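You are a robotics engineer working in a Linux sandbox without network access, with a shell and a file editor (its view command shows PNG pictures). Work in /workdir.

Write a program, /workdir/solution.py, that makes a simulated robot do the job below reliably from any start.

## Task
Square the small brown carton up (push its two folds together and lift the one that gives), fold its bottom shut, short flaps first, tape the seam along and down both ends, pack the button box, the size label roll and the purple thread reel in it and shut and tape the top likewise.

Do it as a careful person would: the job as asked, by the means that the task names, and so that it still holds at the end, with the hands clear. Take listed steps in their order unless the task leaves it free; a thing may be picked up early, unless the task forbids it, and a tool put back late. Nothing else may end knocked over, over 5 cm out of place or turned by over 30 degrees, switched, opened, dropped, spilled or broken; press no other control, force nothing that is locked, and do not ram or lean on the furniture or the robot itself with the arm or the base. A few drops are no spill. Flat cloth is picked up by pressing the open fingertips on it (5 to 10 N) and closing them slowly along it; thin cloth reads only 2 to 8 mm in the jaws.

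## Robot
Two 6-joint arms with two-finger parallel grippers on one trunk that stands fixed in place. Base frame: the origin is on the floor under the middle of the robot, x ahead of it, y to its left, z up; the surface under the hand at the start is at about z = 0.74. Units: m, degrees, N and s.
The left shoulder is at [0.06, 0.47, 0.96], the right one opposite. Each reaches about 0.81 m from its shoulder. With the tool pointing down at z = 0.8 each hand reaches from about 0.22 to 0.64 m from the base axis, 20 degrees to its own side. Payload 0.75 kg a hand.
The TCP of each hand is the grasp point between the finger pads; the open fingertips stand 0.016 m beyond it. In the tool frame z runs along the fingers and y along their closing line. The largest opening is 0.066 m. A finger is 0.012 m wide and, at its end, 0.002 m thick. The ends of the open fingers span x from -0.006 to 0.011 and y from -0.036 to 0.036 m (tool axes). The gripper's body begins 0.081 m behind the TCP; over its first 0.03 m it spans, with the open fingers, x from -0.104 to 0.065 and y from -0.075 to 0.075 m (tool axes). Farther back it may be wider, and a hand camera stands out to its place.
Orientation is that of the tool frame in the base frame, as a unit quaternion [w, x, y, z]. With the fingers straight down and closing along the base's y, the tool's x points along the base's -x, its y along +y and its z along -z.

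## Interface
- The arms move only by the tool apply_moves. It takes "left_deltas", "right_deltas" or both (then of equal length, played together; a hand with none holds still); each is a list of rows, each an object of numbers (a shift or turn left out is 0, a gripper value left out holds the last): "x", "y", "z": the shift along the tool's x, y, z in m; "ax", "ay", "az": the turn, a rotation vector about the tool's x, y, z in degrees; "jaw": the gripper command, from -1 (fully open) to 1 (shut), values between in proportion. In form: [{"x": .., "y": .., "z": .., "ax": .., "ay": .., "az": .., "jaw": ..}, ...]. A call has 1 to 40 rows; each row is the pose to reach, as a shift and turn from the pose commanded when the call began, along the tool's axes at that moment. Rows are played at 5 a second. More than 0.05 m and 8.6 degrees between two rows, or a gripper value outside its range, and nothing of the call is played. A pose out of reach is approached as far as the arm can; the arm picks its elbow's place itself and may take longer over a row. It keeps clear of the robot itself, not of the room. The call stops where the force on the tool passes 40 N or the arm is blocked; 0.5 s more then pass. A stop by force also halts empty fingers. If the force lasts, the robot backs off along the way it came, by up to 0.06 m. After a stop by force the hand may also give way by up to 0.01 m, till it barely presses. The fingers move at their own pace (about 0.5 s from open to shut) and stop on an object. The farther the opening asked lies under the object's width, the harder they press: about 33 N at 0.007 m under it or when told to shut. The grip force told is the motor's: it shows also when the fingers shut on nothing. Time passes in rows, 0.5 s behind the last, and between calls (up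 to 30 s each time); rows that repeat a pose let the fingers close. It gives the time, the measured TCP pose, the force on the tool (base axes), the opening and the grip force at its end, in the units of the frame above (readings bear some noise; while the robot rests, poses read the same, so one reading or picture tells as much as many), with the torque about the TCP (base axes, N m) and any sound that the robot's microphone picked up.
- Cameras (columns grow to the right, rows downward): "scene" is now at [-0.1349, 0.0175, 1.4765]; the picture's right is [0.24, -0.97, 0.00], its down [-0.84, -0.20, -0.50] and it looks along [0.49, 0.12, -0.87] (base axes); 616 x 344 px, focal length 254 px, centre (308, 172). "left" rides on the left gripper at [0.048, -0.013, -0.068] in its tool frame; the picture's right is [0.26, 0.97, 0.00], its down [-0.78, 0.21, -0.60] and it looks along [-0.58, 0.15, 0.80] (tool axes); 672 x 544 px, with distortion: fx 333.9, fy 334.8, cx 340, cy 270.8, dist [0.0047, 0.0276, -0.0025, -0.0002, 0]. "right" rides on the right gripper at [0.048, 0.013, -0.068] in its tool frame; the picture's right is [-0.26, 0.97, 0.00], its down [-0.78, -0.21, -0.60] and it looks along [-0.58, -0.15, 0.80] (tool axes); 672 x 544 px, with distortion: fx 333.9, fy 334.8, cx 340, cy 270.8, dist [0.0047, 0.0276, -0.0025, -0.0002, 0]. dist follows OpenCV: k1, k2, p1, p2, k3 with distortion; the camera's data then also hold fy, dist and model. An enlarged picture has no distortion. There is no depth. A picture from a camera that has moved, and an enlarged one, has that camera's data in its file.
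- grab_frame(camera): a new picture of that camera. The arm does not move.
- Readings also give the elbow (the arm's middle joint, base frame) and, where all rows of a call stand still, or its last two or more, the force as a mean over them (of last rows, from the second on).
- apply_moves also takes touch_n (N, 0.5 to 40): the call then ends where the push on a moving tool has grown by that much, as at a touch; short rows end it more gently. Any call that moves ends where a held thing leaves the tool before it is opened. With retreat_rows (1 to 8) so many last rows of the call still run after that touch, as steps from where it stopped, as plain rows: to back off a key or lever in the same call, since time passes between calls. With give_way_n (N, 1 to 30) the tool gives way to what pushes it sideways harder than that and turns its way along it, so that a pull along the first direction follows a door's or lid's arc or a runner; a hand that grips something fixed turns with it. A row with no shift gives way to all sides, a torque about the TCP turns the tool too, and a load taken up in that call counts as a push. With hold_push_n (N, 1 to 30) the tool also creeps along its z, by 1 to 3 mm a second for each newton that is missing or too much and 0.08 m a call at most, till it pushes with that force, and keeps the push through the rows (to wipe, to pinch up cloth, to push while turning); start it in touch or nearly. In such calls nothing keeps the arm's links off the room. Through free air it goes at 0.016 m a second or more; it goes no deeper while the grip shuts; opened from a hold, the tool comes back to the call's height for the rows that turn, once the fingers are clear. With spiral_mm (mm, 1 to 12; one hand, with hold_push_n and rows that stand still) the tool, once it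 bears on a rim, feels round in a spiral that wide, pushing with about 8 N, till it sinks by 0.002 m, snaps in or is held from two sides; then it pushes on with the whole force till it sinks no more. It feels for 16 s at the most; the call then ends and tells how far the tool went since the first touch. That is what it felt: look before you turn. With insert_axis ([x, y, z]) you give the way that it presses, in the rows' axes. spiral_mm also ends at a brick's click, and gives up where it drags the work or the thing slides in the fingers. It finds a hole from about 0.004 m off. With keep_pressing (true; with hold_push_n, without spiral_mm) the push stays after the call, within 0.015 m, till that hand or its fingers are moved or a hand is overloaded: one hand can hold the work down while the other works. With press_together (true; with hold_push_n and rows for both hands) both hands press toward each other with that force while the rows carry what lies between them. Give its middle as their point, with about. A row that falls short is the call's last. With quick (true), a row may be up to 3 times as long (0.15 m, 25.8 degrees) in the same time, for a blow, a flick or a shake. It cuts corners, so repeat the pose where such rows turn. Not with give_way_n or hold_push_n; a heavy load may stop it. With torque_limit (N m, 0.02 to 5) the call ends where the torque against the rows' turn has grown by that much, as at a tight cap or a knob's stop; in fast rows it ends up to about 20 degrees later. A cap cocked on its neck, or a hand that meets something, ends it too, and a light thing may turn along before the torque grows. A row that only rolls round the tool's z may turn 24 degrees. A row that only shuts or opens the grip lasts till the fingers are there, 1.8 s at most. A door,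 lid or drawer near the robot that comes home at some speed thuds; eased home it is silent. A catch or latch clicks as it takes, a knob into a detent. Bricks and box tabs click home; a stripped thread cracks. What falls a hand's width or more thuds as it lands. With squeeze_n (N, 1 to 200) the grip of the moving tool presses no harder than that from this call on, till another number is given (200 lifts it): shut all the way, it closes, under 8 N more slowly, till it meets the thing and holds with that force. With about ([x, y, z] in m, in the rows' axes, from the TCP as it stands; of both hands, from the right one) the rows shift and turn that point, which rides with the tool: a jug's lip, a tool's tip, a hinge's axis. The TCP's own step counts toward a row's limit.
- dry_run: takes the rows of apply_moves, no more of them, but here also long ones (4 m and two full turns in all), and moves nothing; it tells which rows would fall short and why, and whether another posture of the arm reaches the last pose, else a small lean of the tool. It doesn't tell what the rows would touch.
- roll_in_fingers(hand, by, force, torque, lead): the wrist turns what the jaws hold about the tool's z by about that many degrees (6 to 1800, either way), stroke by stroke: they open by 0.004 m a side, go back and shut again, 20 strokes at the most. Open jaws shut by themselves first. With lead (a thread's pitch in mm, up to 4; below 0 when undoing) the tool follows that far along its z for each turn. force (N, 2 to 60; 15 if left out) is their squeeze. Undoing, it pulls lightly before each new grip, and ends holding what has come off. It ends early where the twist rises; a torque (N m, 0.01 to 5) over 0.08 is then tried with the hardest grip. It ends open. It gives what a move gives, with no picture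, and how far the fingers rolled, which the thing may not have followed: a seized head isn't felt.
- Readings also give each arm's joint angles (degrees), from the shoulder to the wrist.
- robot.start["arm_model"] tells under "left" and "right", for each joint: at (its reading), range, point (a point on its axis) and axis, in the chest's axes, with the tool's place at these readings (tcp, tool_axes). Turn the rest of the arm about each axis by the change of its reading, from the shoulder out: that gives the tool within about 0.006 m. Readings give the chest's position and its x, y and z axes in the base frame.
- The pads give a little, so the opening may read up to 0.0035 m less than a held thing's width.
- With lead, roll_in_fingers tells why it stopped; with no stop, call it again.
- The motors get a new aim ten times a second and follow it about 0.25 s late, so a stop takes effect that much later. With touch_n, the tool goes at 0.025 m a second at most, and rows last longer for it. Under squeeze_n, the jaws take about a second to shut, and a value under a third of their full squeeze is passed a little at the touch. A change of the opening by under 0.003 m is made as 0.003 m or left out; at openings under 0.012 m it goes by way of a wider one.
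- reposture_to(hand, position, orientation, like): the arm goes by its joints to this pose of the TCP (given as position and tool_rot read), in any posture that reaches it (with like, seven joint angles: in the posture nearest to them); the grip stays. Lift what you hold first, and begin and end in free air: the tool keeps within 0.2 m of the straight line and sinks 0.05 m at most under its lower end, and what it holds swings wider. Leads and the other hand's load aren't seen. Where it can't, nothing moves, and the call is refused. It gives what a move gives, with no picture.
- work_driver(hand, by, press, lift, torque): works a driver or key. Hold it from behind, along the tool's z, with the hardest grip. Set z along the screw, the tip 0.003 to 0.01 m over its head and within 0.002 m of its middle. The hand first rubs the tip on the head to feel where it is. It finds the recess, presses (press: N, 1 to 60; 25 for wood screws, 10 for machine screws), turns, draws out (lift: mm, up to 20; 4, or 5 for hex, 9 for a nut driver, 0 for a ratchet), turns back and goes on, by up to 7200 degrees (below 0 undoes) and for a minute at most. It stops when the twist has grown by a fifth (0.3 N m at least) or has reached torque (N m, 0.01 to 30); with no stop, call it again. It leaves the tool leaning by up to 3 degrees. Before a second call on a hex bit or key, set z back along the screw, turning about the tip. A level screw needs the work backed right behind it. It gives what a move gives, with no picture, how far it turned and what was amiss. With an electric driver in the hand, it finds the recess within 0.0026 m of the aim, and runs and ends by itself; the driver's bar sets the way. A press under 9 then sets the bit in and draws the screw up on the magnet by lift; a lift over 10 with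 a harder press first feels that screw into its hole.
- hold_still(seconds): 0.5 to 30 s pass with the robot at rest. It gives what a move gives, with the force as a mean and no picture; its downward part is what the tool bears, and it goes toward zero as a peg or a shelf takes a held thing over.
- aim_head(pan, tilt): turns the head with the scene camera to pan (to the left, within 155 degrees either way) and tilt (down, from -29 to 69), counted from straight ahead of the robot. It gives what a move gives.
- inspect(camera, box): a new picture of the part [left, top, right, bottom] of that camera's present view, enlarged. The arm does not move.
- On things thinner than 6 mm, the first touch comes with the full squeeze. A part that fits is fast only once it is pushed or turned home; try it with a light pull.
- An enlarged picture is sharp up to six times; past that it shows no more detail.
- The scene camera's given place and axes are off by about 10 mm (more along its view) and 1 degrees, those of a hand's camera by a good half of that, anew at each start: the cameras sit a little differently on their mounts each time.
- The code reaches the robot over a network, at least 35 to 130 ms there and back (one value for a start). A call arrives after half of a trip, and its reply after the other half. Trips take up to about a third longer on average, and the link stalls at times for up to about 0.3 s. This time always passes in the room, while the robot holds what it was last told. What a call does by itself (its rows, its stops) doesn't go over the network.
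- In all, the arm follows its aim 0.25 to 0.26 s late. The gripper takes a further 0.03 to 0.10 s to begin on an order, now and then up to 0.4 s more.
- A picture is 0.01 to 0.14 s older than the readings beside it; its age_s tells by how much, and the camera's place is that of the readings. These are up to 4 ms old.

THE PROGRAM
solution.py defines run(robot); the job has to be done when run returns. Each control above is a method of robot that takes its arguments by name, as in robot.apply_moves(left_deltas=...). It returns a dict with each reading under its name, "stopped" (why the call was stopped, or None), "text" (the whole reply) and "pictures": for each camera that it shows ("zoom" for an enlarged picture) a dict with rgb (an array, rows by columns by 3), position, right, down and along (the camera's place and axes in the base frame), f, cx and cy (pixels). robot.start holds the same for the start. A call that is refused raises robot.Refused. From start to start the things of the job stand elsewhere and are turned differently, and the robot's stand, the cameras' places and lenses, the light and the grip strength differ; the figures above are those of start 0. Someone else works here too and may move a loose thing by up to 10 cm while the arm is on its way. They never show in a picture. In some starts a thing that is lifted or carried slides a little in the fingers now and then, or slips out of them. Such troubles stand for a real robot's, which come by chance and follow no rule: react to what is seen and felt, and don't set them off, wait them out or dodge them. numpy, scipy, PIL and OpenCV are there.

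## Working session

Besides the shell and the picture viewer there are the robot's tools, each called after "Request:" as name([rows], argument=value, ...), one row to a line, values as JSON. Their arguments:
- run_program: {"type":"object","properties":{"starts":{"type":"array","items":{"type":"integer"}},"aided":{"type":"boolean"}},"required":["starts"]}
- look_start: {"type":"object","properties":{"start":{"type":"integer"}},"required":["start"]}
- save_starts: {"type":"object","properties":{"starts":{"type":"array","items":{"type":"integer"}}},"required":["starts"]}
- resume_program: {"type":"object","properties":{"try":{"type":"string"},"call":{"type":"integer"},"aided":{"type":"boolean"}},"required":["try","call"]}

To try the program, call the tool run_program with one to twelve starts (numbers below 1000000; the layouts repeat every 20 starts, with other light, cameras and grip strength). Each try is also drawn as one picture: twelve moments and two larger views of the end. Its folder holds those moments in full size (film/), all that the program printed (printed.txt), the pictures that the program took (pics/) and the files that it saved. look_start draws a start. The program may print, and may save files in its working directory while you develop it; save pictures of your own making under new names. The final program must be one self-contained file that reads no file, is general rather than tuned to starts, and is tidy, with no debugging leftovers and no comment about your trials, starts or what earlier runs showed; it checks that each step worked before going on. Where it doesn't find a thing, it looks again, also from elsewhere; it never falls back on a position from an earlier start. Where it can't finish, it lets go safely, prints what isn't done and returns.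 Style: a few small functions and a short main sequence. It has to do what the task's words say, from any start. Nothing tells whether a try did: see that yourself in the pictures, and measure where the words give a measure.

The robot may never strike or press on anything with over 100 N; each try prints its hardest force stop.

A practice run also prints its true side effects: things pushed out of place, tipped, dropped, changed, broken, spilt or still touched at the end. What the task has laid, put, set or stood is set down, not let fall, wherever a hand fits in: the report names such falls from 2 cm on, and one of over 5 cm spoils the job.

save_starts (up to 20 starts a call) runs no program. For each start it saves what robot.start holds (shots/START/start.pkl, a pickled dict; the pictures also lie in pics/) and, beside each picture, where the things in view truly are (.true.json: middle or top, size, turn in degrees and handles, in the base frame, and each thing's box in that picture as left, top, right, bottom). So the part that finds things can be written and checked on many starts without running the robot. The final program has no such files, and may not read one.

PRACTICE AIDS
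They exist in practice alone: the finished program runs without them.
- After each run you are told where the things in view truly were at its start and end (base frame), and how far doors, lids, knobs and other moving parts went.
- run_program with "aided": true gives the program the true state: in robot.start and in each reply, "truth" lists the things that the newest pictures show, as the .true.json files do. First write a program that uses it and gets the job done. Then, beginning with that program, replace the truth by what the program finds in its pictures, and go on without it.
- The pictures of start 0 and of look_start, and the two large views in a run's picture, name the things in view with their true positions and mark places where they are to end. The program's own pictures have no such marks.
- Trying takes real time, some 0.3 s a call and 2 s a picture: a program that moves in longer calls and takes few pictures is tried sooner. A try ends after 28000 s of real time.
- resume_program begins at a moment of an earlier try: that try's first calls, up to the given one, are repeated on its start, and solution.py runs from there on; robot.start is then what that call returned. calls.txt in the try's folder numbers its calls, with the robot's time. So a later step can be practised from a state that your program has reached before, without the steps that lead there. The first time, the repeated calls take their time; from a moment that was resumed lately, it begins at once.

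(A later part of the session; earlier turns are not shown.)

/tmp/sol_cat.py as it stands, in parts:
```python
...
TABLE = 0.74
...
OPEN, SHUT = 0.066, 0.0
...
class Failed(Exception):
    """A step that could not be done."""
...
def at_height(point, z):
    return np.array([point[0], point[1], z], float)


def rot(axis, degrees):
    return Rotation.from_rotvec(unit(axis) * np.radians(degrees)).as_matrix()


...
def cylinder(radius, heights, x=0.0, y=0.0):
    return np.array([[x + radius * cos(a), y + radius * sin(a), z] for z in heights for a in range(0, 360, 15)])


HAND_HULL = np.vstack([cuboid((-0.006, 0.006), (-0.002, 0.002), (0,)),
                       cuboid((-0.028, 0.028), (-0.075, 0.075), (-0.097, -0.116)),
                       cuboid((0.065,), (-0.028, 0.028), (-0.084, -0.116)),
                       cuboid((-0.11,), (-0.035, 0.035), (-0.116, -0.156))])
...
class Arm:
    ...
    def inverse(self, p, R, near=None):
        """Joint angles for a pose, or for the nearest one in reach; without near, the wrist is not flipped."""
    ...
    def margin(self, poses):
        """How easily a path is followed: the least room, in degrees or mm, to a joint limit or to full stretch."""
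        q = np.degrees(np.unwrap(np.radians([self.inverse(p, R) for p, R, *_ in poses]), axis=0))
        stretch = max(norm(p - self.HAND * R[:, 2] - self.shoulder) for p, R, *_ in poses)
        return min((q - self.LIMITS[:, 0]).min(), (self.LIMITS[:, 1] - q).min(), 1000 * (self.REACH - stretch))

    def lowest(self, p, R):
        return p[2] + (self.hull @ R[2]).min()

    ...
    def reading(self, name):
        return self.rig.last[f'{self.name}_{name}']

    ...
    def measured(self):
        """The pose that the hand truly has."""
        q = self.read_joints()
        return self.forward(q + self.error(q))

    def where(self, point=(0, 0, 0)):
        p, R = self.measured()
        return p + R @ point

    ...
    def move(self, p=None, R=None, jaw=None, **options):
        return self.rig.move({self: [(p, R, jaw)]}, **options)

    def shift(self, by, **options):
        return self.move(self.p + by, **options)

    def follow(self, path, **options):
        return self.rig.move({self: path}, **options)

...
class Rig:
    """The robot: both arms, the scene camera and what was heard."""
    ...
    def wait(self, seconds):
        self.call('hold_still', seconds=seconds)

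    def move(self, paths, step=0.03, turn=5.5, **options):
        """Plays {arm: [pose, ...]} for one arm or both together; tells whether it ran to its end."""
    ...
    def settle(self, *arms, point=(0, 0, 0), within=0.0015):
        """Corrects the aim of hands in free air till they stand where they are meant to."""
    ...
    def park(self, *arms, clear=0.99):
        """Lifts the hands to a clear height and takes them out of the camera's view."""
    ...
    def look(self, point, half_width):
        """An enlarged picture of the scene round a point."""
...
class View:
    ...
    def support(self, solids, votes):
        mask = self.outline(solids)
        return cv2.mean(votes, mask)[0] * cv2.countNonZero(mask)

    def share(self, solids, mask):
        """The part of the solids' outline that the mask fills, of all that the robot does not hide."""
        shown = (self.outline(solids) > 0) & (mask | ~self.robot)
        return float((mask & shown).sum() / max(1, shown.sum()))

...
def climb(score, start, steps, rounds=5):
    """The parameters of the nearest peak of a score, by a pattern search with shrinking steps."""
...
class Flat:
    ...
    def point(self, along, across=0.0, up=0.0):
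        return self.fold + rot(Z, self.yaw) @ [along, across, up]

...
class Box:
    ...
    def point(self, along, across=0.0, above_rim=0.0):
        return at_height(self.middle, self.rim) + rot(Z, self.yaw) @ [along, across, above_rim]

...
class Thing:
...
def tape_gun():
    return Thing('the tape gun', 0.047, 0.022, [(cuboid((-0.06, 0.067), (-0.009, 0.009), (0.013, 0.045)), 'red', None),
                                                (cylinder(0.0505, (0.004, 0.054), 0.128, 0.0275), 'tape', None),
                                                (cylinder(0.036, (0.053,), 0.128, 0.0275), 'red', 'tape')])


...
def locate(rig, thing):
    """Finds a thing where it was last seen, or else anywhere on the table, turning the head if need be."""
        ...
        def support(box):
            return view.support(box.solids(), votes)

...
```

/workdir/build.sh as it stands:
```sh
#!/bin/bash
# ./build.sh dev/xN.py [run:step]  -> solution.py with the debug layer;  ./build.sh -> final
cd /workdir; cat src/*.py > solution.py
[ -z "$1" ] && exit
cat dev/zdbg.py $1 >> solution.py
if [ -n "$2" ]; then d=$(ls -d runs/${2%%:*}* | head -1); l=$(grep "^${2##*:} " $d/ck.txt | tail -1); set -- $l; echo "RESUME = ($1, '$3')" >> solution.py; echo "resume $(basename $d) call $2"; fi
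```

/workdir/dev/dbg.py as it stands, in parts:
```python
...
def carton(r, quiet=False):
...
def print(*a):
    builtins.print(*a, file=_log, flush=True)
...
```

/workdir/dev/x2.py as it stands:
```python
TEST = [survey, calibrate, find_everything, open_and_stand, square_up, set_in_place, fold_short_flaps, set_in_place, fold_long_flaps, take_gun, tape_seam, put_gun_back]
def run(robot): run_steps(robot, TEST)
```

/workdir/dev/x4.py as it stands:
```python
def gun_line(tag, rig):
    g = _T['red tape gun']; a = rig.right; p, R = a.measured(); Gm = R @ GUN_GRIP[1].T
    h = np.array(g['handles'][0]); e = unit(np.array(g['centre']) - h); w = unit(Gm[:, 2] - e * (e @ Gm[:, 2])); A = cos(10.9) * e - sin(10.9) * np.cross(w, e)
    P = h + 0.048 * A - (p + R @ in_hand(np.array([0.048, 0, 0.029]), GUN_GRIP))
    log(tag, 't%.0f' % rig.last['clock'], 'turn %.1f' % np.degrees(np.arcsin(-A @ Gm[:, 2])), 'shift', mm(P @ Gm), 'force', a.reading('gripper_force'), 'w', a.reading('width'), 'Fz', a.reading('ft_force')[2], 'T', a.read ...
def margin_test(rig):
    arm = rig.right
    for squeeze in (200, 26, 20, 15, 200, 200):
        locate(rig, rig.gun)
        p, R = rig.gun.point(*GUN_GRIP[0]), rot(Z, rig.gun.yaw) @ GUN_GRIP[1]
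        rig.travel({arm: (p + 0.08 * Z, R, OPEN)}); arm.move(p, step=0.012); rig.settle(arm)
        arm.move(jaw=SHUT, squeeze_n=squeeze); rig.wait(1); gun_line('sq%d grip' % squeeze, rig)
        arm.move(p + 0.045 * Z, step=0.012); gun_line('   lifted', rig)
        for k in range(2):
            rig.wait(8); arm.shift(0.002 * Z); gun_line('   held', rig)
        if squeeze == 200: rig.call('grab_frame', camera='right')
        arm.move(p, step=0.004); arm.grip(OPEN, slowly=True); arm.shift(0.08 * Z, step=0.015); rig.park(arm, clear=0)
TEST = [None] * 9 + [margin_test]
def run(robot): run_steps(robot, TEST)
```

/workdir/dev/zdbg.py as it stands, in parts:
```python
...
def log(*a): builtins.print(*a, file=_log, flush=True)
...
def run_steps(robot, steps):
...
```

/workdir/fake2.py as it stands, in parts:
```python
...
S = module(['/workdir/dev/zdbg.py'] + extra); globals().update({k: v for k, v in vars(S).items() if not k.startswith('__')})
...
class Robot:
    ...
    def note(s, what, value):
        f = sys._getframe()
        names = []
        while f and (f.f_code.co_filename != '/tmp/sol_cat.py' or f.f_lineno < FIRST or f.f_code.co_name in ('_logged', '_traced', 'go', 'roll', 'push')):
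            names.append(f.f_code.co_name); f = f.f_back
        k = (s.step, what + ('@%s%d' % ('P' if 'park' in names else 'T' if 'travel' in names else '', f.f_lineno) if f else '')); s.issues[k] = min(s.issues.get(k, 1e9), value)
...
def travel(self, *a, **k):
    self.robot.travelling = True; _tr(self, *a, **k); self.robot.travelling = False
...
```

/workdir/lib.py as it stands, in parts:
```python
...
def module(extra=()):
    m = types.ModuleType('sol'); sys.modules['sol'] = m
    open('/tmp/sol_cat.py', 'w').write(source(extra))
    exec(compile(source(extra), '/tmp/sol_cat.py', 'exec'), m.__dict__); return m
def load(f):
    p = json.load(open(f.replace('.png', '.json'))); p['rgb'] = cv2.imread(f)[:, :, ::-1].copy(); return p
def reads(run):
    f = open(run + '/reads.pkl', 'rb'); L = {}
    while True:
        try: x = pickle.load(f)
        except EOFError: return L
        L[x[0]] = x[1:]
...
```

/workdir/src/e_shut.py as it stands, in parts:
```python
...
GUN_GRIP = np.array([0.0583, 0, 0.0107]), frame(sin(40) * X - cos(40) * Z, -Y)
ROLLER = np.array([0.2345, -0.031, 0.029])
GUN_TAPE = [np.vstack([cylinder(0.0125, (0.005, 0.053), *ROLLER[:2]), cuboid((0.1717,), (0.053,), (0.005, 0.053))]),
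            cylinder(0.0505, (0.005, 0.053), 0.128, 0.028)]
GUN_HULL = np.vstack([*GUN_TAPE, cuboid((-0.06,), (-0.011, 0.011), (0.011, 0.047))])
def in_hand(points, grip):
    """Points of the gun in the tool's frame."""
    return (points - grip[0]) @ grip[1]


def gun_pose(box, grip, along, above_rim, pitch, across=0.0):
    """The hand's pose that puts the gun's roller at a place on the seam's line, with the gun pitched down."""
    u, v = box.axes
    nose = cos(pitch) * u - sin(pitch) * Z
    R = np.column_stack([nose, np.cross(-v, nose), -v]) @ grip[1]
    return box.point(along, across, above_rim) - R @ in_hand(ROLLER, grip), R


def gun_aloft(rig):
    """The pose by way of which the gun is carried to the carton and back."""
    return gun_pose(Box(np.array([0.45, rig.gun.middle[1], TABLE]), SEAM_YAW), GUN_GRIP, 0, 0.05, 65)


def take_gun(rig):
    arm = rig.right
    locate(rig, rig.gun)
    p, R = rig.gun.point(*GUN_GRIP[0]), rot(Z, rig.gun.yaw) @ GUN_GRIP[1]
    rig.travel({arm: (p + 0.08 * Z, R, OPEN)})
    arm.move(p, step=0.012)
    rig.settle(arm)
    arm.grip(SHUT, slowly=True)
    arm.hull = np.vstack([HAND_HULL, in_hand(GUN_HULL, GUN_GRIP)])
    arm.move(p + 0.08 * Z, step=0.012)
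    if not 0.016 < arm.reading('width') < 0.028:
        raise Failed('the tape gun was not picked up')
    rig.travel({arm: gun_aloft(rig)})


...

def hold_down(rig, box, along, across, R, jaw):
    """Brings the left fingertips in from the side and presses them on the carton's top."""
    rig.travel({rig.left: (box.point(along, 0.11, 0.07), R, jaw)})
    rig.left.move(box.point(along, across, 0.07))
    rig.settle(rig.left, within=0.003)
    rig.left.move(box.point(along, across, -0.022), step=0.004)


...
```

```bash
cd /workdir && python3 - <<'E'
import pickle,glob,numpy as np
f=open('runs/063_start6/reads.pkl','rb')
while True:
    try: n,r,T,name,*_=pickle.load(f)
    except EOFError: break
    g=T.get('red tape gun')
    if g and name in('hold_still',): print(n,name,r['clock'],g['foot_top_z'],g['tilt'],r['right_gripper_force'],r['right_position'])
for d in sorted(glob.glob('runs/04[89]*')):
    try: f=open(d+'/reads.pkl','rb')
    except: print(d,'none'); continue
    L=[];R=[]
    while True:
        try: x=pickle.load(f)
        except EOFError: break
        r=[k for k in x if isinstance(k,dict) and 'left_gripper_force' in k]
        if r: L.append(r[0]['left_gripper_force']);R.append(r[0]['right_gripper_force'])
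    print(d,np.percentile(L,80),np.percentile(R,80))
E
ls runs/063_start6/pics | head -30
```

```text
237 hold_still 622.5 [0.74, 0.798] 0 32.6 [0.4968, -0.4818, 0.7689]
239 hold_still 632.5 [0.771, 0.839] 2 33.1 [0.4907, -0.4795, 0.8062]
241 hold_still 641.9 [0.772, 0.841] 2 33.8 [0.4902, -0.479, 0.8074]
258 hold_still 686.4 [0.74, 0.798] 0 27.5 [0.496, -0.4805, 0.7678]
260 hold_still 696.4 [0.738, 0.86] 12 26.7 [0.4891, -0.4792, 0.8055]
262 hold_still 705.9 [0.738, 0.864] 13 27.4 [0.4892, -0.4792, 0.8076]
279 hold_still 751.2 [0.74, 0.798] 0 20.2 [0.4933, -0.481, 0.7685]
281 hold_still 761.2 [0.738, 0.863] 13 19.8 [0.4877, -0.4788, 0.8082]
283 hold_still 770.6 [0.738, 0.867] 14 19.9 [0.4876, -0.4788, 0.8104]
299 hold_still 815.9 [0.74, 0.798] 0 13.2 [0.4934, -0.4796, 0.769]
301 hold_still 826.4 [0.738, 0.862] 13 16.1 [0.4874, -0.4779, 0.807]
303 hold_still 835.8 [0.738, 0.866] 13 16.2 [0.4874, -0.4774, 0.8094]
319 hold_still 879.2 [0.74, 0.799] 0 32.7 [0.493, -0.4797, 0.7677]
321 hold_still 889.3 [0.775, 0.84] 1 32.8 [0.4871, -0.4777, 0.8069]
323 hold_still 898.7 [0.776, 0.842] 1 33.3 [0.4867, -0.4779, 0.8084]
340 hold_still 942.4 [0.74, 0.798] 0 33.7 [0.4916, -0.4779, 0.7692]
342 hold_still 952.4 [0.773, 0.839] 1 32.8 [0.4848, -0.4755, 0.8068]
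344 hold_still 961.8 [0.774, 0.841] 2 32.7 [0.4842, -0.4755, 0.8085]
354 hold_still 986.3 [0.74, 0.798] 0 0.0 [0.2635, -0.5366, 1.0801]
runs/048_start0 24.3 25.6
runs/048_start12 16.8 17.28
runs/048_start17 18.18 18.2
runs/048_start3 26.1 26.1
runs/048_start7 20.46 19.580000000000002
runs/049_start0 33.1 24.7
runs/049_start12 21.919999999999998 16.72
runs/049_start4 33.0 26.0
274_zoom.json
274_zoom.png
275_zoom.json
275_zoom.png
289_right.json
289_right.png
297_zoom.json
297_zoom.png
319_zoom.json
319_zoom.png
342_zoom.json
342_zoom.png
363_zoom.json
363_zoom.png
377_right.json
377_right.png
385_zoom.json
385_zoom.png
399_right.json
399_right.png
```

```bash
cd /workdir && python3 - <<'E'
import pickle,glob,numpy as np
for d in sorted(glob.glob('runs/04[89]*')+glob.glob('runs/05[0-3]*')):
    try: f=open(d+'/reads.pkl','rb')
    except: print(d,'none'); continue
    L=[];R=[]
    while True:
        try: x=pickle.load(f)
        except EOFError: break
        r=[k for k in x if isinstance(k,dict) and 'left_gripper_force' in k]
        if r:
            r=r[0]
            if r['left_width']<0.002: L.append(r['left_gripper_force'])
            if r['right_width']<0.002: R.append(r['right_gripper_force'])
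    print(d,np.round(np.percentile(L or [0],[10,50,90]),1),np.round(np.percentile(R or [0],[10,50,90]),1))
E
ls runs | tr '\n' ' '; python3 - <<'E'
import pickle
s=pickle.load(open('/workdir/shots/12/start.pkl','rb'))
print([k for k in s]); print(s['text'][:1500])
E
```

```text
runs/048_start0 [24.  24.2 24.5] [25.2 25.5 25.7]
runs/048_start12 [16.2 16.4 16.9] [16.8 17.  17.4]
runs/048_start17 [17.6 17.9 18.3] [17.6 17.9 18.2]
runs/048_start3 [25.6 26.  26.3] [25.4 26.1 26.2]
runs/048_start7 [20.1 20.2 20.7] [19.2 19.4 19.9]
runs/049_start0 [0. 0. 0.] [24.  24.3 24.8]
runs/049_start12 [0. 0. 0.] [16.1 16.4 16.8]
runs/049_start4 [0. 0. 0.] [25.5 25.8 26.1]
runs/050_start3 [25.4 25.7 26.1] [25.3 25.7 26.1]
runs/051_start6 [25.3 25.7 26.2] [25.4 25.7 26. ]
runs/052_start6 [25.5 25.8 26.2] [0. 0. 0.]
runs/053_start6 [25.4 25.7 26.1] [0. 0. 0.]
002_start1 003_start1 004_start1 005_start1 006_start2 007_start1 008_start1 009_start1 010_start1 011_start1 012_start1 013_start1 014_start1 015_start1 016_start1 017_start6 018_start6 019_start6 020_start6 021_start6 022_start6 023_start6 024_start6 025_start6 026_start6 027_start6 028_start6 029_start6 030_start6 031_start6 032_start6 033_start6 034_start6 035_start6 036_start6 037_start6 038_start6 039_start6 040_start6 041_start6 042_start6 043_start6 044_start6 045_start6 046_start6 047_start6 048_start0 048_start12 048_start17 048_start3 048_start7 049_start0 049_start12 049_start4 050_start3 051_start6 052_start6 053_start6 054_start6 055_start6 056_start6 057_start6 058_start6 059_start6 060_start6 061_start6 062_start6 063_start6 ['stopped', 'text', 'clock', 'left_position', 'left_tool_rot', 'left_ft_force', 'left_ft_torque', 'left_width', 'left_gripper_force', 'left_joint angles', 'left_elbow', 'right_position', 'right_tool_rot',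 'right_ft_force', 'right_ft_torque', 'right_width', 'right_gripper_force', 'right_joint angles', 'right_elbow', 'chest position', 'chest axes', 'head pan, tilt', 'pictures', 'arm_model']
clock: 0.0
left_position: [0.2866, -0.022, 0.9435]
left_tool_rot: [-0.006, 0.003, 1.0, 0.011]
left_ft_force: [0.6, 0.2, 0.1]
left_ft_torque: [-0.02, -0.02, 0.02]
left_width: 0.066
left_gripper_force: 0.0
left_joint angles: [65.2, 42.6, 0.0, 46.8, 0.1, 92.0, 64.8]
left_elbow: [0.1642, 0.2459, 1.1399]
right_position: [0.3378, -0.3975, 0.98]
right_tool_rot: [-0.009, -0.001, 1.0, -0.002]
right_ft_force: [-0.9, 0.4, 0.3]
right_ft_torque: [0.01, -0.02, 0.03]
right_width: 0.066
right_gripper_force: 0.2
right_joint angles: [14.6, -10.6, 0.0, 117.3, 0.0, 74.4, 14.4]
right_elbow: [0.063, -0.4688, 1.2661]
chest position: [-0.0, 0.0, 0.96]
chest axes: [[1.0, 0.0, 0.0], [0.0, 1.0, 0.0], [0.0, 0.0, 1.0]]
head pan, tilt: [-23.5, 58.3]
```

```bash
cd /workdir && python3 - <<'E'
import re
s=open('src/e_shut.py').read()
a=s.index('def take_gun(rig):'); b=s.index('def hold_down(')
new='''def gun_tilting(gun, grip, clearance):
    """The hand's way up from the lying gun. The nose stays on the table till the gun hangs too steeply to swivel in the jaws."""
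    place, poses = gun.point(*grip[0]), []
    for tilt in np.linspace(0, 55, 12):
        R = rot(Z, gun.yaw) @ rot(Y, tilt)
        poses.append((at_height(place, TABLE + clearance * min(1, tilt / 10) + (R @ (grip[0] - GUN_NOSE))[2]), R @ grip[1]))
    return poses


def lift_gun(rig):
    arm = rig.right
    locate(rig, rig.gun)
    path = gun_tilting(rig.gun, GUN_GRIP, 0.005)
    p, R = path[0]
    rig.travel({arm: (p + 0.08 * Z, R, OPEN)})
    arm.move(p, step=0.012)
    rig.settle(arm)
    arm.grip(SHUT, slowly=True)
    arm.hull = np.vstack([HAND_HULL, in_hand(GUN_HULL, GUN_GRIP)])
    arm.follow(path, step=0.01)
    arm.shift(0.03 * Z, step=0.01)
    if not 0.016 < arm.reading('width') < 0.028:
        raise Failed('the tape gun was not picked up')
    rig.travel({arm: gun_aloft(rig)})


def see_grip(rig, box):
    """How the gun has come to sit in the hand, seen against the bare table beside the carton."""
    def grip(k):
        return GUN_GRIP[0] + k[0] * X, rot(Y, k[1]) @ GUN_GRIP[1]

    def solids(k):
        return [p + in_hand(points, grip(k)) @ R.T for points in GUN_TAPE]

    arm = rig.right
    arm.move(*gun_pose(box, GUN_GRIP, 0.12, 0.87 - box.rim, 85, across=-0.17))
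    view, (p, R) = rig.look(arm.where(in_hand(ROLLER, GUN_GRIP)) + 0.03 * Z, 0.25), arm.measured()
    votes = view.votes(view.card | view.masks['red'])
    fits = [climb(lambda k: view.support(solids(k), votes), [0, turn], [0.004, 1.5]) for turn in (-3, -12, 6)]
    best = max(fits, key=lambda k: view.support(solids(k), votes))
    log('    grip', best, view.share(solids(best)[:1], view.card))
    rig.grip = grip(best)


def take_gun(rig):
    lift_gun(rig)


def put_gun_back(rig):
    arm, path = rig.right, gun_tilting(rig.gun, rig.grip, 0.01)[::-1]
    arm.move(*gun_aloft(rig))
    rig.travel({arm: (path[0][0] + 0.03 * Z, path[0][1])})
    rig.settle(arm)
    arm.follow(path, step=0.008)
    arm.grip(OPEN, slowly=True)
    arm.hull = HAND_HULL
    arm.shift(0.08 * Z, step=0.015)
    rig.park(arm, clear=0)


'''
s=s[:a]+new+s[b:]
s=s.replace("ROLLER = np.array([0.2345, -0.031, 0.029])\n","ROLLER, GUN_NOSE = np.array([0.2345, -0.031, 0.029]), np.array([0.245, 0, 0])\n")
open('src/e_shut.py','w').write(s)
E
cat lib.py fake2.py | head -120
```

```text
"""offline helpers: loads src/*.py as one module"""
import glob, json, pickle, numpy as np, cv2, types, sys
def source(extra=()):
    return '\n'.join(open(f).read() for f in sorted(glob.glob('/workdir/src/*.py')) + list(extra))
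def module(extra=()):
    m = types.ModuleType('sol'); sys.modules['sol'] = m
    open('/tmp/sol_cat.py', 'w').write(source(extra))
    exec(compile(source(extra), '/tmp/sol_cat.py', 'exec'), m.__dict__); return m
def load(f):
    p = json.load(open(f.replace('.png', '.json'))); p['rgb'] = cv2.imread(f)[:, :, ::-1].copy(); return p
def reads(run):
    f = open(run + '/reads.pkl', 'rb'); L = {}
    while True:
        try: x = pickle.load(f)
        except EOFError: return L
        L[x[0]] = x[1:]
def draw(view, solids, colour=(0, 255, 0), im=None):
    im = np.ascontiguousarray(np.asarray(view.picture['rgb'])[:, :, ::-1]) if im is None else im
    for s in solids: cv2.polylines(im, [cv2.convexHull((16 * view.project(s)).astype(np.int32))], True, colour, 1, cv2.LINE_AA, 4)
    return im
def grid(ims, cols, scale=1.0, out='/tmp/m.png'):
    ims = [cv2.resize(i, None, fx=scale, fy=scale, interpolation=cv2.INTER_AREA) for i in ims]
    h = max(i.shape[0] for i in ims); w = max(i.shape[1] for i in ims)
    W = np.zeros((h * ((len(ims) + cols - 1) // cols), w * cols, 3), np.uint8)
    for k, i in enumerate(ims): W[k // cols * h:k // cols * h + i.shape[0], k % cols * w:k % cols * w + i.shape[1]] = i
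    cv2.imwrite(out, W)
np.set_printoptions(suppress=True, linewidth=200, precision=4)
"""kinematic stand-in over all layouts: python3 fake2.py [dev/x.py] [layouts]; vision is replaced by what the program expects"""
import sys, os; sys.path.insert(0, '/workdir'); from lib import *
os.makedirs('/tmp/fake', exist_ok=True); extra = [os.path.abspath(sys.argv[1])]; os.chdir('/tmp/fake')
S = module(['/workdir/dev/zdbg.py'] + extra); globals().update({k: v for k, v in vars(S).items() if not k.startswith('__')})
LAY = '''434,-113,-102|364,104|465,52|444,179|399;378,-118,-87|283,24|378,90|532,101|349;354,-58,-89|325,137|445,86|485,166|349;347,-129,-100|437,130|311,56|454,20|349;355,-106,-96|285,63|390,70|518,94|349;392,-161,-92|299,-1|407,67|492,35|349;477,-115,-90|369,50|498,131|507,40|449;427,35,-90|323,178|447,230|593,256|399;353,-155,-84|515,116|369,71|497,21|349;392,-7,-91|338,154|476,189|550,195|399;377,-115,-90|303,113|464,99|543,99|349;477,-15,-90|450,182|542,146|683,195|449;387,-248,-98|328,20|367,-63|520,-57|399;361,-241,-73|572,3|294,-40|391,-43|349;404,-177,-103|343,44|458,54|453,-20|399;343,-106,-102|306,78|432,63|486,164|349;361,-126,-87|302,139|324,35|397,42|349;471,-98,-100|361,68|539,69|444,61|399;418,-84,-91|326,103|444,68|444,143|399;477,-15,-90|383,146|491,146|589,133|449'''.split(';')
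def truth_of(n):
    T = {}
    for f in glob.glob('/workdir/shots/%d/pics/*.true.json' % n): T.update({t['name']: t for t in json.load(open(f))['things']})
    return T
FIRST = [i for i, l in enumerate(source().split('\n')) if '-- squaring up' in l][0]
class Robot:
    class Refused(Exception): pass
    def __init__(s, n):
        s.start = pickle.load(open('/workdir/shots/%d/start.pkl' % n, 'rb')); s.s = dict(s.start); s.issues = {}; s.step = ''; s.t = 0
    def note(s, what, value):
        f = sys._getframe()
        names = []
        while f and (f.f_code.co_filename != '/tmp/sol_cat.py' or f.f_lineno < FIRST or f.f_code.co_name in ('_logged', '_traced', 'go', 'roll', 'push')):
            names.append(f.f_code.co_name); f = f.f_back
        k = (s.step, what + ('@%s%d' % ('P' if 'park' in names else 'T' if 'travel' in names else '', f.f_lineno) if f else '')); s.issues[k] = min(s.issues.get(k, 1e9), value)
    def reply(s): return dict(s.s, text='', stopped=None, clock=s.t, pictures={k: s.start['pictures']['scene'] for k in ('scene', 'zoom')})
    def put(s, a, p, R, jaw=None, like=None):
        h = a.name; tip = p + 0.016 * R[:, 2]; q0 = np.delete(like if like is not None else s.s[h + '_joint angles'], 2); q = a.inverse(tip, R, q0)
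        x, y, z, w = Rotation.from_matrix(R).as_quat()
        s.s[h + '_position'], s.s[h + '_tool_rot'], s.s[h + '_joint angles'] = list(p), [w, x, y, z], list(np.insert(q, 2, 0)); s.cmd[h] = p, R
        if jaw is not None: s.s[h + '_width'] = max(0.033 * (1 - jaw), s.held)
        m = np.minimum(q - [-180, -106, 0, -180, -107, -180], [180, 72, 180, 180, 128, 180] - q); H = h[0].upper()
        if m.min() < 3: s.note(H + ' q%d' % (m.argmin() + 1), m.min())
        if abs(q[4]) < 8: s.note(H + ' q5~0', abs(q[4]))
        if like is None and np.abs(q - q0).max() > 25: s.note(H + ' jump', -np.abs(q - q0).max())
        r = 1000 * (0.602 - norm(a.p - a.HAND * a.R[:, 2] - a.shoulder))
        if r < 0: s.note(H + ' reach', r)
        P = tip + a.hull @ R.T; d = 1000 * np.maximum(P[:, 0] - 0.173, P[:, 2] - 0.843).min()
        if d < 3: s.note(H + ' deck', d)
        d = 1000 * ((s.rig.back - P[:, 0]) * 0.866 + (P[:, 2] - 0.74) * 0.5)[(P[:, 2] < 0.98) & (P[:, 1] > s.leaf[0])].min(initial=1)
        if d < 8: s.note(H + ' leaflet', d)
        L = np.vstack([a.hull[:20], (a.hull[4:12][:, None] + a.hull[None, 4:12]).reshape(-1, 3) / 2, cuboid((-.02, .02), (-.014 - a.jaw / 2, .014 + a.jaw / 2), (-0.04,))]); P = tip + L @ R.T
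        if P[4:, 2].min() < 0.745: s.note(H + ' table', 1000 * (P[4:, 2].min() - 0.74))
        g = s.rig.gun; b = s.rig.carton
        if isinstance(b, Box) and s.travelling:
            Q = (np.vstack([P, tip + a.hull[20:] @ R.T]) - b.point(0)) @ rot(Z, b.yaw); top = FLAP * max(cos(min(b.long_flaps)), cos(min(b.short_flaps)))
            d = 1000 * np.max([np.abs(Q[:, 0]) - 0.097, np.abs(Q[:, 1]) - 0.068, Q[:, 2] - top], 0).min()
            if d < 12 and b.angle > 60: s.note(H + ' BOX', d)
        for nm, c, rad, top in [(t.name[4:], t.middle, 0.042 if 'box' in t.name else 0.025, t.height) for t in s.rig.goods] + ([('gun', g.point(0.128, 0.028), 0.051, 0.058)] + [('gun', g.point(k), 0.012, 0.047) for k in np.linspace(-0.05, 0.06, 8)]) * ('gun' not in s.step):
            d = 1000 * np.maximum(np.hypot(*(P - c)[:, :2].T) - rad, P[:, 2] - 0.74 - top).min()
            if d < 6 and 'pack' not in s.step: s.note(H + ' ' + nm, d)
    def apply_moves(s, **kw):
        for a in (s.rig.left, s.rig.right):
            p0, R0 = s.cmd[a.name]; rows = kw.get(a.name + '_deltas', [])
            for r in rows:
                p, R = p0 + R0 @ [r[k] for k in 'xyz'], R0 @ Rotation.from_rotvec(np.radians([r['a' + k] for k in 'xyz'])).as_matrix()
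                if norm(p - s.cmd[a.name][0]) > 0.05 or norm(turn_between(R, s.cmd[a.name][1])) > 8.6: s.note('ROW too long', 0)
                s.put(a, p, R, r['jaw'])
            if rows: dt = 0.5 + 0.2 * len(rows)
        s.t += dt; return s.reply()
    def hold_still(s, seconds): s.t += seconds; return s.reply()
    def reposture_to(s, hand, position, orientation, like): s.put(getattr(s.rig, hand), np.array(position), Rotation.from_quat(np.roll(orientation, -1)).as_matrix(), like=like); return s.reply()
    def __getattr__(s, k): return lambda **kw: s.reply()
_tr = Rig.travel
def travel(self, *a, **k):
    self.robot.travelling = True; _tr(self, *a, **k); self.robot.travelling = False
Rig.travel = travel; Robot.travelling = False
Arm.FRICTION = Arm.FRICTION * 0; Arm.DROOP = Arm.DROOP * 0
n_seen = [0]
def _feel(self, depth=0):
    self.shift(-0.0145 * Z); return self.p[2]
Arm.feel = _feel
def fake_flat(rig):
    f = rig.carton; n_seen[0] += 1
    if n_seen[0] > 1: rig.carton = flat_place(rig, f)
    return rig.carton
S.see_flat = fake_flat; S.see_box = lambda rig, **k: rig.carton; S.locate = lambda *a, **k: None; S.fit_flat = lambda view, guess, **k: replace(guess, opening=42, tilt=0)
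_v = {}
Rig.look = lambda self, *a: _v.setdefault(0, None) or _v.__setitem__(0, View(self.scene, self.camera_error, self.colour_gain)) or _v[0]
if hasattr(S, 'fake_patch'): S.fake_patch(S)
ALL = {}
for n in [int(k) for k in sys.argv[2].split(',')] if len(sys.argv) > 2 else range(20):
    r = Robot(n); rig = r.rig = S.G[0] = Rig(r); rig.n = 0; r.cmd = {a.name: a.sent for a in (rig.left, rig.right)}; n_seen[0] = 0
    f = [np.array(eval(x + ',')) / 1000 for x in LAY[n].split('|')]; T = truth_of(n)
    rig.carton = Flat(at_height(f[0], TABLE) - 0.095 * heading(1000 * f[0][2]), 1000 * f[0][2]); rig.back = max(f[4][0] + 0.17, rig.carton.fold[0] + 0.112); pass
    rig.goods = [button_box(), reel(), label_roll()]; rig.gun = tape_gun(); g = T.get('red tape gun', {'handles': [[f[4][0] - 0.005, f[0][1] - 0.335]], 'yaw': 8})
    for t, p, nm in zip(rig.goods, (f[1], f[3], f[2]), ('button box', 'purple thread reel', 'size label roll')): t.middle, t.yaw = at_height(p, TABLE), T.get(nm, {}).get('yaw', 0)
    rig.gun.middle, rig.gun.yaw = at_height(g['handles'][0], TABLE), g['yaw']
    r.leaf = [rig.gun.middle[1] + 0.14]; r.step = 'park'; r.held = 0; rig.park(rig.left, rig.right)
    for k, step in enumerate(S.TEST):
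        if step.__name__ in ('survey', 'calibrate', 'find_everything'): continue
        r.step = '%d%s' % (k, step.__name__); r.held = 0.02 if 'gun' in r.step or 'tape' in r.step else 0.045 if 'pack' in r.step else 0.005
        try: step(rig)
        except Failed as e: r.note('FAILED ' + str(e), 0)
    for (st, w), v in r.issues.items(): ALL.setdefault((st, w.split('@')[0]), []).append((v, n, w.split('@')[-1]))
print('t=%d' % r.t)
for (st, w), L in sorted(ALL.items(), key=lambda x: int(''.join(c for c in x[0][0] if c.isdigit()) or 0)):
    if w.endswith('reach'): L = [x for x in L if x[2][0] != 'P']
```

```bash
cd /workdir && python3 - <<'E'
s=open('fake2.py').read()
s=s.replace("S.see_flat = fake_flat;","S.snap = lambda *a, **k: None; S.see_grip = lambda rig, box: (rig.right.move(*gun_pose(box, GUN_GRIP, 0.12, 0.87 - box.rim, 85, across=-0.17)), setattr(rig, 'grip', GUN_GRIP), True)[2]; S.see_lifted = lambda rig, flat: replace(flat, opening=42, tilt=0)\nS.see_flat = fake_flat;")
s=s.replace("        g = s.rig.gun; b = s.rig.carton\n","        g = s.rig.gun; b = s.rig.carton\n        if len(a.hull) > 30 and s.travelling and (R @ GUN_GRIP[1].T)[2, 2] > 0.62: s.note(H + ' gun level', -100 * (R @ GUN_GRIP[1].T)[2, 2])\n")
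open('fake2.py','w').write(s)
E
tail -5 fake2.py | cut -c1-250; python3 fake2.py dev/x2.py 2>&1 | tail -40 | cut -c1-200
```

```text
    for (st, w), v in r.issues.items(): ALL.setdefault((st, w.split('@')[0]), []).append((v, n, w.split('@')[-1]))
print('t=%d' % r.t)
for (st, w), L in sorted(ALL.items(), key=lambda x: int(''.join(c for c in x[0][0] if c.isdigit()) or 0)):
    if w.endswith('reach'): L = [x for x in L if x[2][0] != 'P']
    if L: print('%-20s %-14s %4.0f lay %d @%s | lays %s lines %s' % (st, w, *min(L), ','.join(map(str, sorted({x[1] for x in L}))), ','.join(sorted({x[2] for x in L}))))
t=570
park                 L reach          -4 lay 13 @L reach | lays 13 lines L reach
3open_and_stand      L table           3 lay 7 @859 | lays 0,1,2,3,4,5,6,7,8,9,10,11,12,13,14,15,16,17,18,19 lines 859,861
3open_and_stand      L button box    -14 lay 1 @861 | lays 1,4,5,6,7,9,17,19 lines 858,859,861,865
3open_and_stand      R gun            -5 lay 2 @880 | lays 2,7 lines 855,878,880
3open_and_stand      L q2             -1 lay 13 @861 | lays 12,13 lines 859,861,865
3open_and_stand      L deck            0 lay 18 @857 | lays 18 lines 857,858
9take_gun            R q5~0            0 lay 1 @T1115 | lays 0,1,2,3,4,5,6,8,10,11,15,16,17,19 lines 1107,1111,T1106,T1115
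9take_gun            R jump          -90 lay 17 @1111 | lays 0,1,2,3,4,5,6,7,8,9,10,11,14,15,16,17,18,19 lines 1111,T1115
9take_gun            R gun level     -92 lay 12 @T1115 | lays 0,1,2,3,4,5,6,7,8,9,10,11,12,13,14,15,16,17,18,19 lines T1115
9take_gun            R q4            -80 lay 17 @1111 | lays 1,4,10,15,17 lines 1111,1112,T1115
9take_gun            R BOX            -4 lay 3 @T1115 | lays 3,5,6,8,16 lines T1115
10tape_seam          L reach          -4 lay 6 @1155 | lays 6 lines 1155,1156,1161
10tape_seam          L q2              1 lay 6 @1157 | lays 6 lines 1157,1161
11put_gun_back       R gun level     -92 lay 12 @T1143 | lays 0,1,2,3,4,5,6,7,8,9,10,11,12,13,14,15,16,17,18,19 lines T1143
11put_gun_back       R q5~0            0 lay 1 @P1149 | lays 0,1,2,3,4,5,6,8,9,10,11,15,16,17,19 lines 1145,1148,P1149
11put_gun_back       R jump          -83 lay 16 @1145 | lays 0,1,2,3,4,5,6,8,9,10,11,14,15,16,17,18,19 lines 1145
11put_gun_back       R BOX             5 lay 1 @T1143 | lays 1,3,4,15,16 lines T1143
11put_gun_back       R q6            -34 lay 1 @1145 | lays 1,4,10,15,17 lines 1145,1146,1148,P1149,T1143
```

```bash
cd /workdir && cat > t/gunq.py <<'E'
import sys; sys.path.insert(0,'/workdir'); from lib import *
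S=module(); globals().update(vars(S))
class R0: start=pickle.load(open('/workdir/shots/0/start.pkl','rb'))
rig=Rig(R0); a=rig.right
for n in range(20):
    T={}
    for f in glob.glob('/workdir/shots/%d/pics/*.true.json'%n): T.update({t['name']:t for t in json.load(open(f))['things']})
    g=T.get('red tape gun')
    if not g: continue
    gun=tape_gun(); gun.middle,gun.yaw=at_height(g['handles'][0],TABLE),g['yaw']; rig.gun=gun
    P=gun_tilting(gun,GUN_GRIP,0.005)
    print(n,gun.middle[:2].round(2),g['yaw'],*[a.inverse(*P[k])[3:].round(0) for k in (0,1,2,4,7,-1)],a.inverse(*gun_aloft(rig))[3:].round(0), 'low %.3f'%min(a.lowest(*x) for x in P[3:]), 'm %.0f'%a.margin(P[3:]))
E
python3 - <<'E'
s=open('/workdir/src/e_shut.py').read()
a=s.index('def gun_tilting('); b=s.index('def lift_gun(')
s=s[:a]+'''def gun_tilting(gun, grip, clearance):
    """The hand's way up from the lying gun. The nose stays on the table till the gun is too far tilted to swivel in the jaws."""
    place, poses = gun.point(*grip[0]), []
    for k in np.linspace(0, 1, 12):
        R = rot(Z, gun.yaw) @ rot(Y, 30 * k) @ rot(X, 55 * k)
        poses.append((at_height(place, TABLE + clearance * min(1, 5 * k) + ((grip[0] - GUN_NOSE) @ R[2]).max()), R @ grip[1]))
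    return poses


'''+s[b:]
s=s.replace("ROLLER, GUN_NOSE = np.array([0.2345, -0.031, 0.029]), np.array([0.245, 0, 0])\n","ROLLER = np.array([0.2345, -0.031, 0.029])\nGUN_NOSE = cylinder(0.0125, (0,), *ROLLER[:2])\n")
open('/workdir/src/e_shut.py','w').write(s)
E
python3 t/gunq.py
```

```text
0 [ 0.4  -0.44] -6.0 [-160.   26.   -8.] [-172.   18.    4.] [162.  12.  30.] [ 89.  15. 105.] [ 65.  32. 137.] [ 63.  50. 154.] [ 46.  56. -94.] low 0.788 m 3
12 [ 0.37 -0.58] 5.0 [133.  28.  17.] [111.  25.  42.] [88. 26. 67.] [ 61.  36. 100.] [ 48.  54. 125.] [ 46.  72. 146.] [  54.   77. -116.] low 0.788 m 22
18 [ 0.37 -0.47] 15.0 [153.  30.   8.] [132.  24.  29.] [106.  22.  57.] [70. 30. 98.] [ 53.  48. 125.] [ 50.  66. 146.] [  49.   61. -100.] low 0.788 m 17
```

View /workdir/runs/063_start6/pics/274_zoom.png

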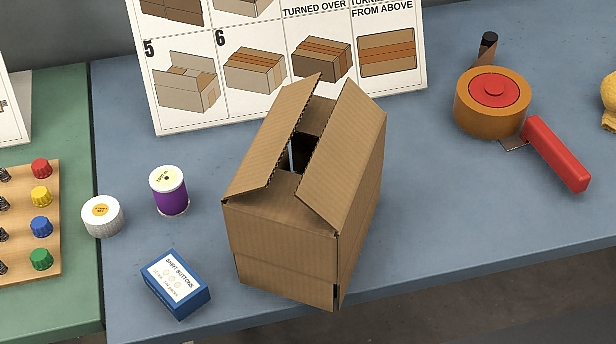

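```bash
cd /workdir && python3 - <<'E'
s=open('dev/x4.py').read()
a=s.index('def margin_test')
s=s[:a]+'''def margin_test(rig):
    arm = rig.right
    for squeeze, da in ((21, 0), (21, 0.008), (16, 0.008), (21, 0.014)):
        locate(rig, rig.gun)
        p, R = rig.gun.point(*(GUN_GRIP[0] + da * X)), rot(Z, rig.gun.yaw) @ GUN_GRIP[1]
        rig.travel({arm: (p + 0.08 * Z, R, OPEN)}); arm.move(p, step=0.012); rig.settle(arm); gun_line('open', rig)
        arm.move(jaw=SHUT, squeeze_n=squeeze); rig.wait(1); gun_line('sq%d da%.3f grip' % (squeeze, da), rig)
        for k in range(3):
            arm.shift(0.04 * Z, step=0.008); gun_line('   lifted', rig); log('       ', _T['red tape gun']['foot_top_z'])
        rig.wait(8); arm.shift(0.002 * Z); gun_line('   held', rig)
        rig.look(arm.p - 0.02 * X, 0.2)
        arm.move(p, step=0.004); gun_line('   down', rig); arm.grip(OPEN, slowly=True); arm.shift(0.08 * Z, step=0.015); rig.park(arm, clear=0)
TEST = [None] * 9 + [margin_test]
def run(robot): run_steps(robot, TEST)
'''
open('dev/x4.py','w').write(s)
E
./build.sh dev/x4.py 061:9
```

```text
resume 061_start6 call 229
```

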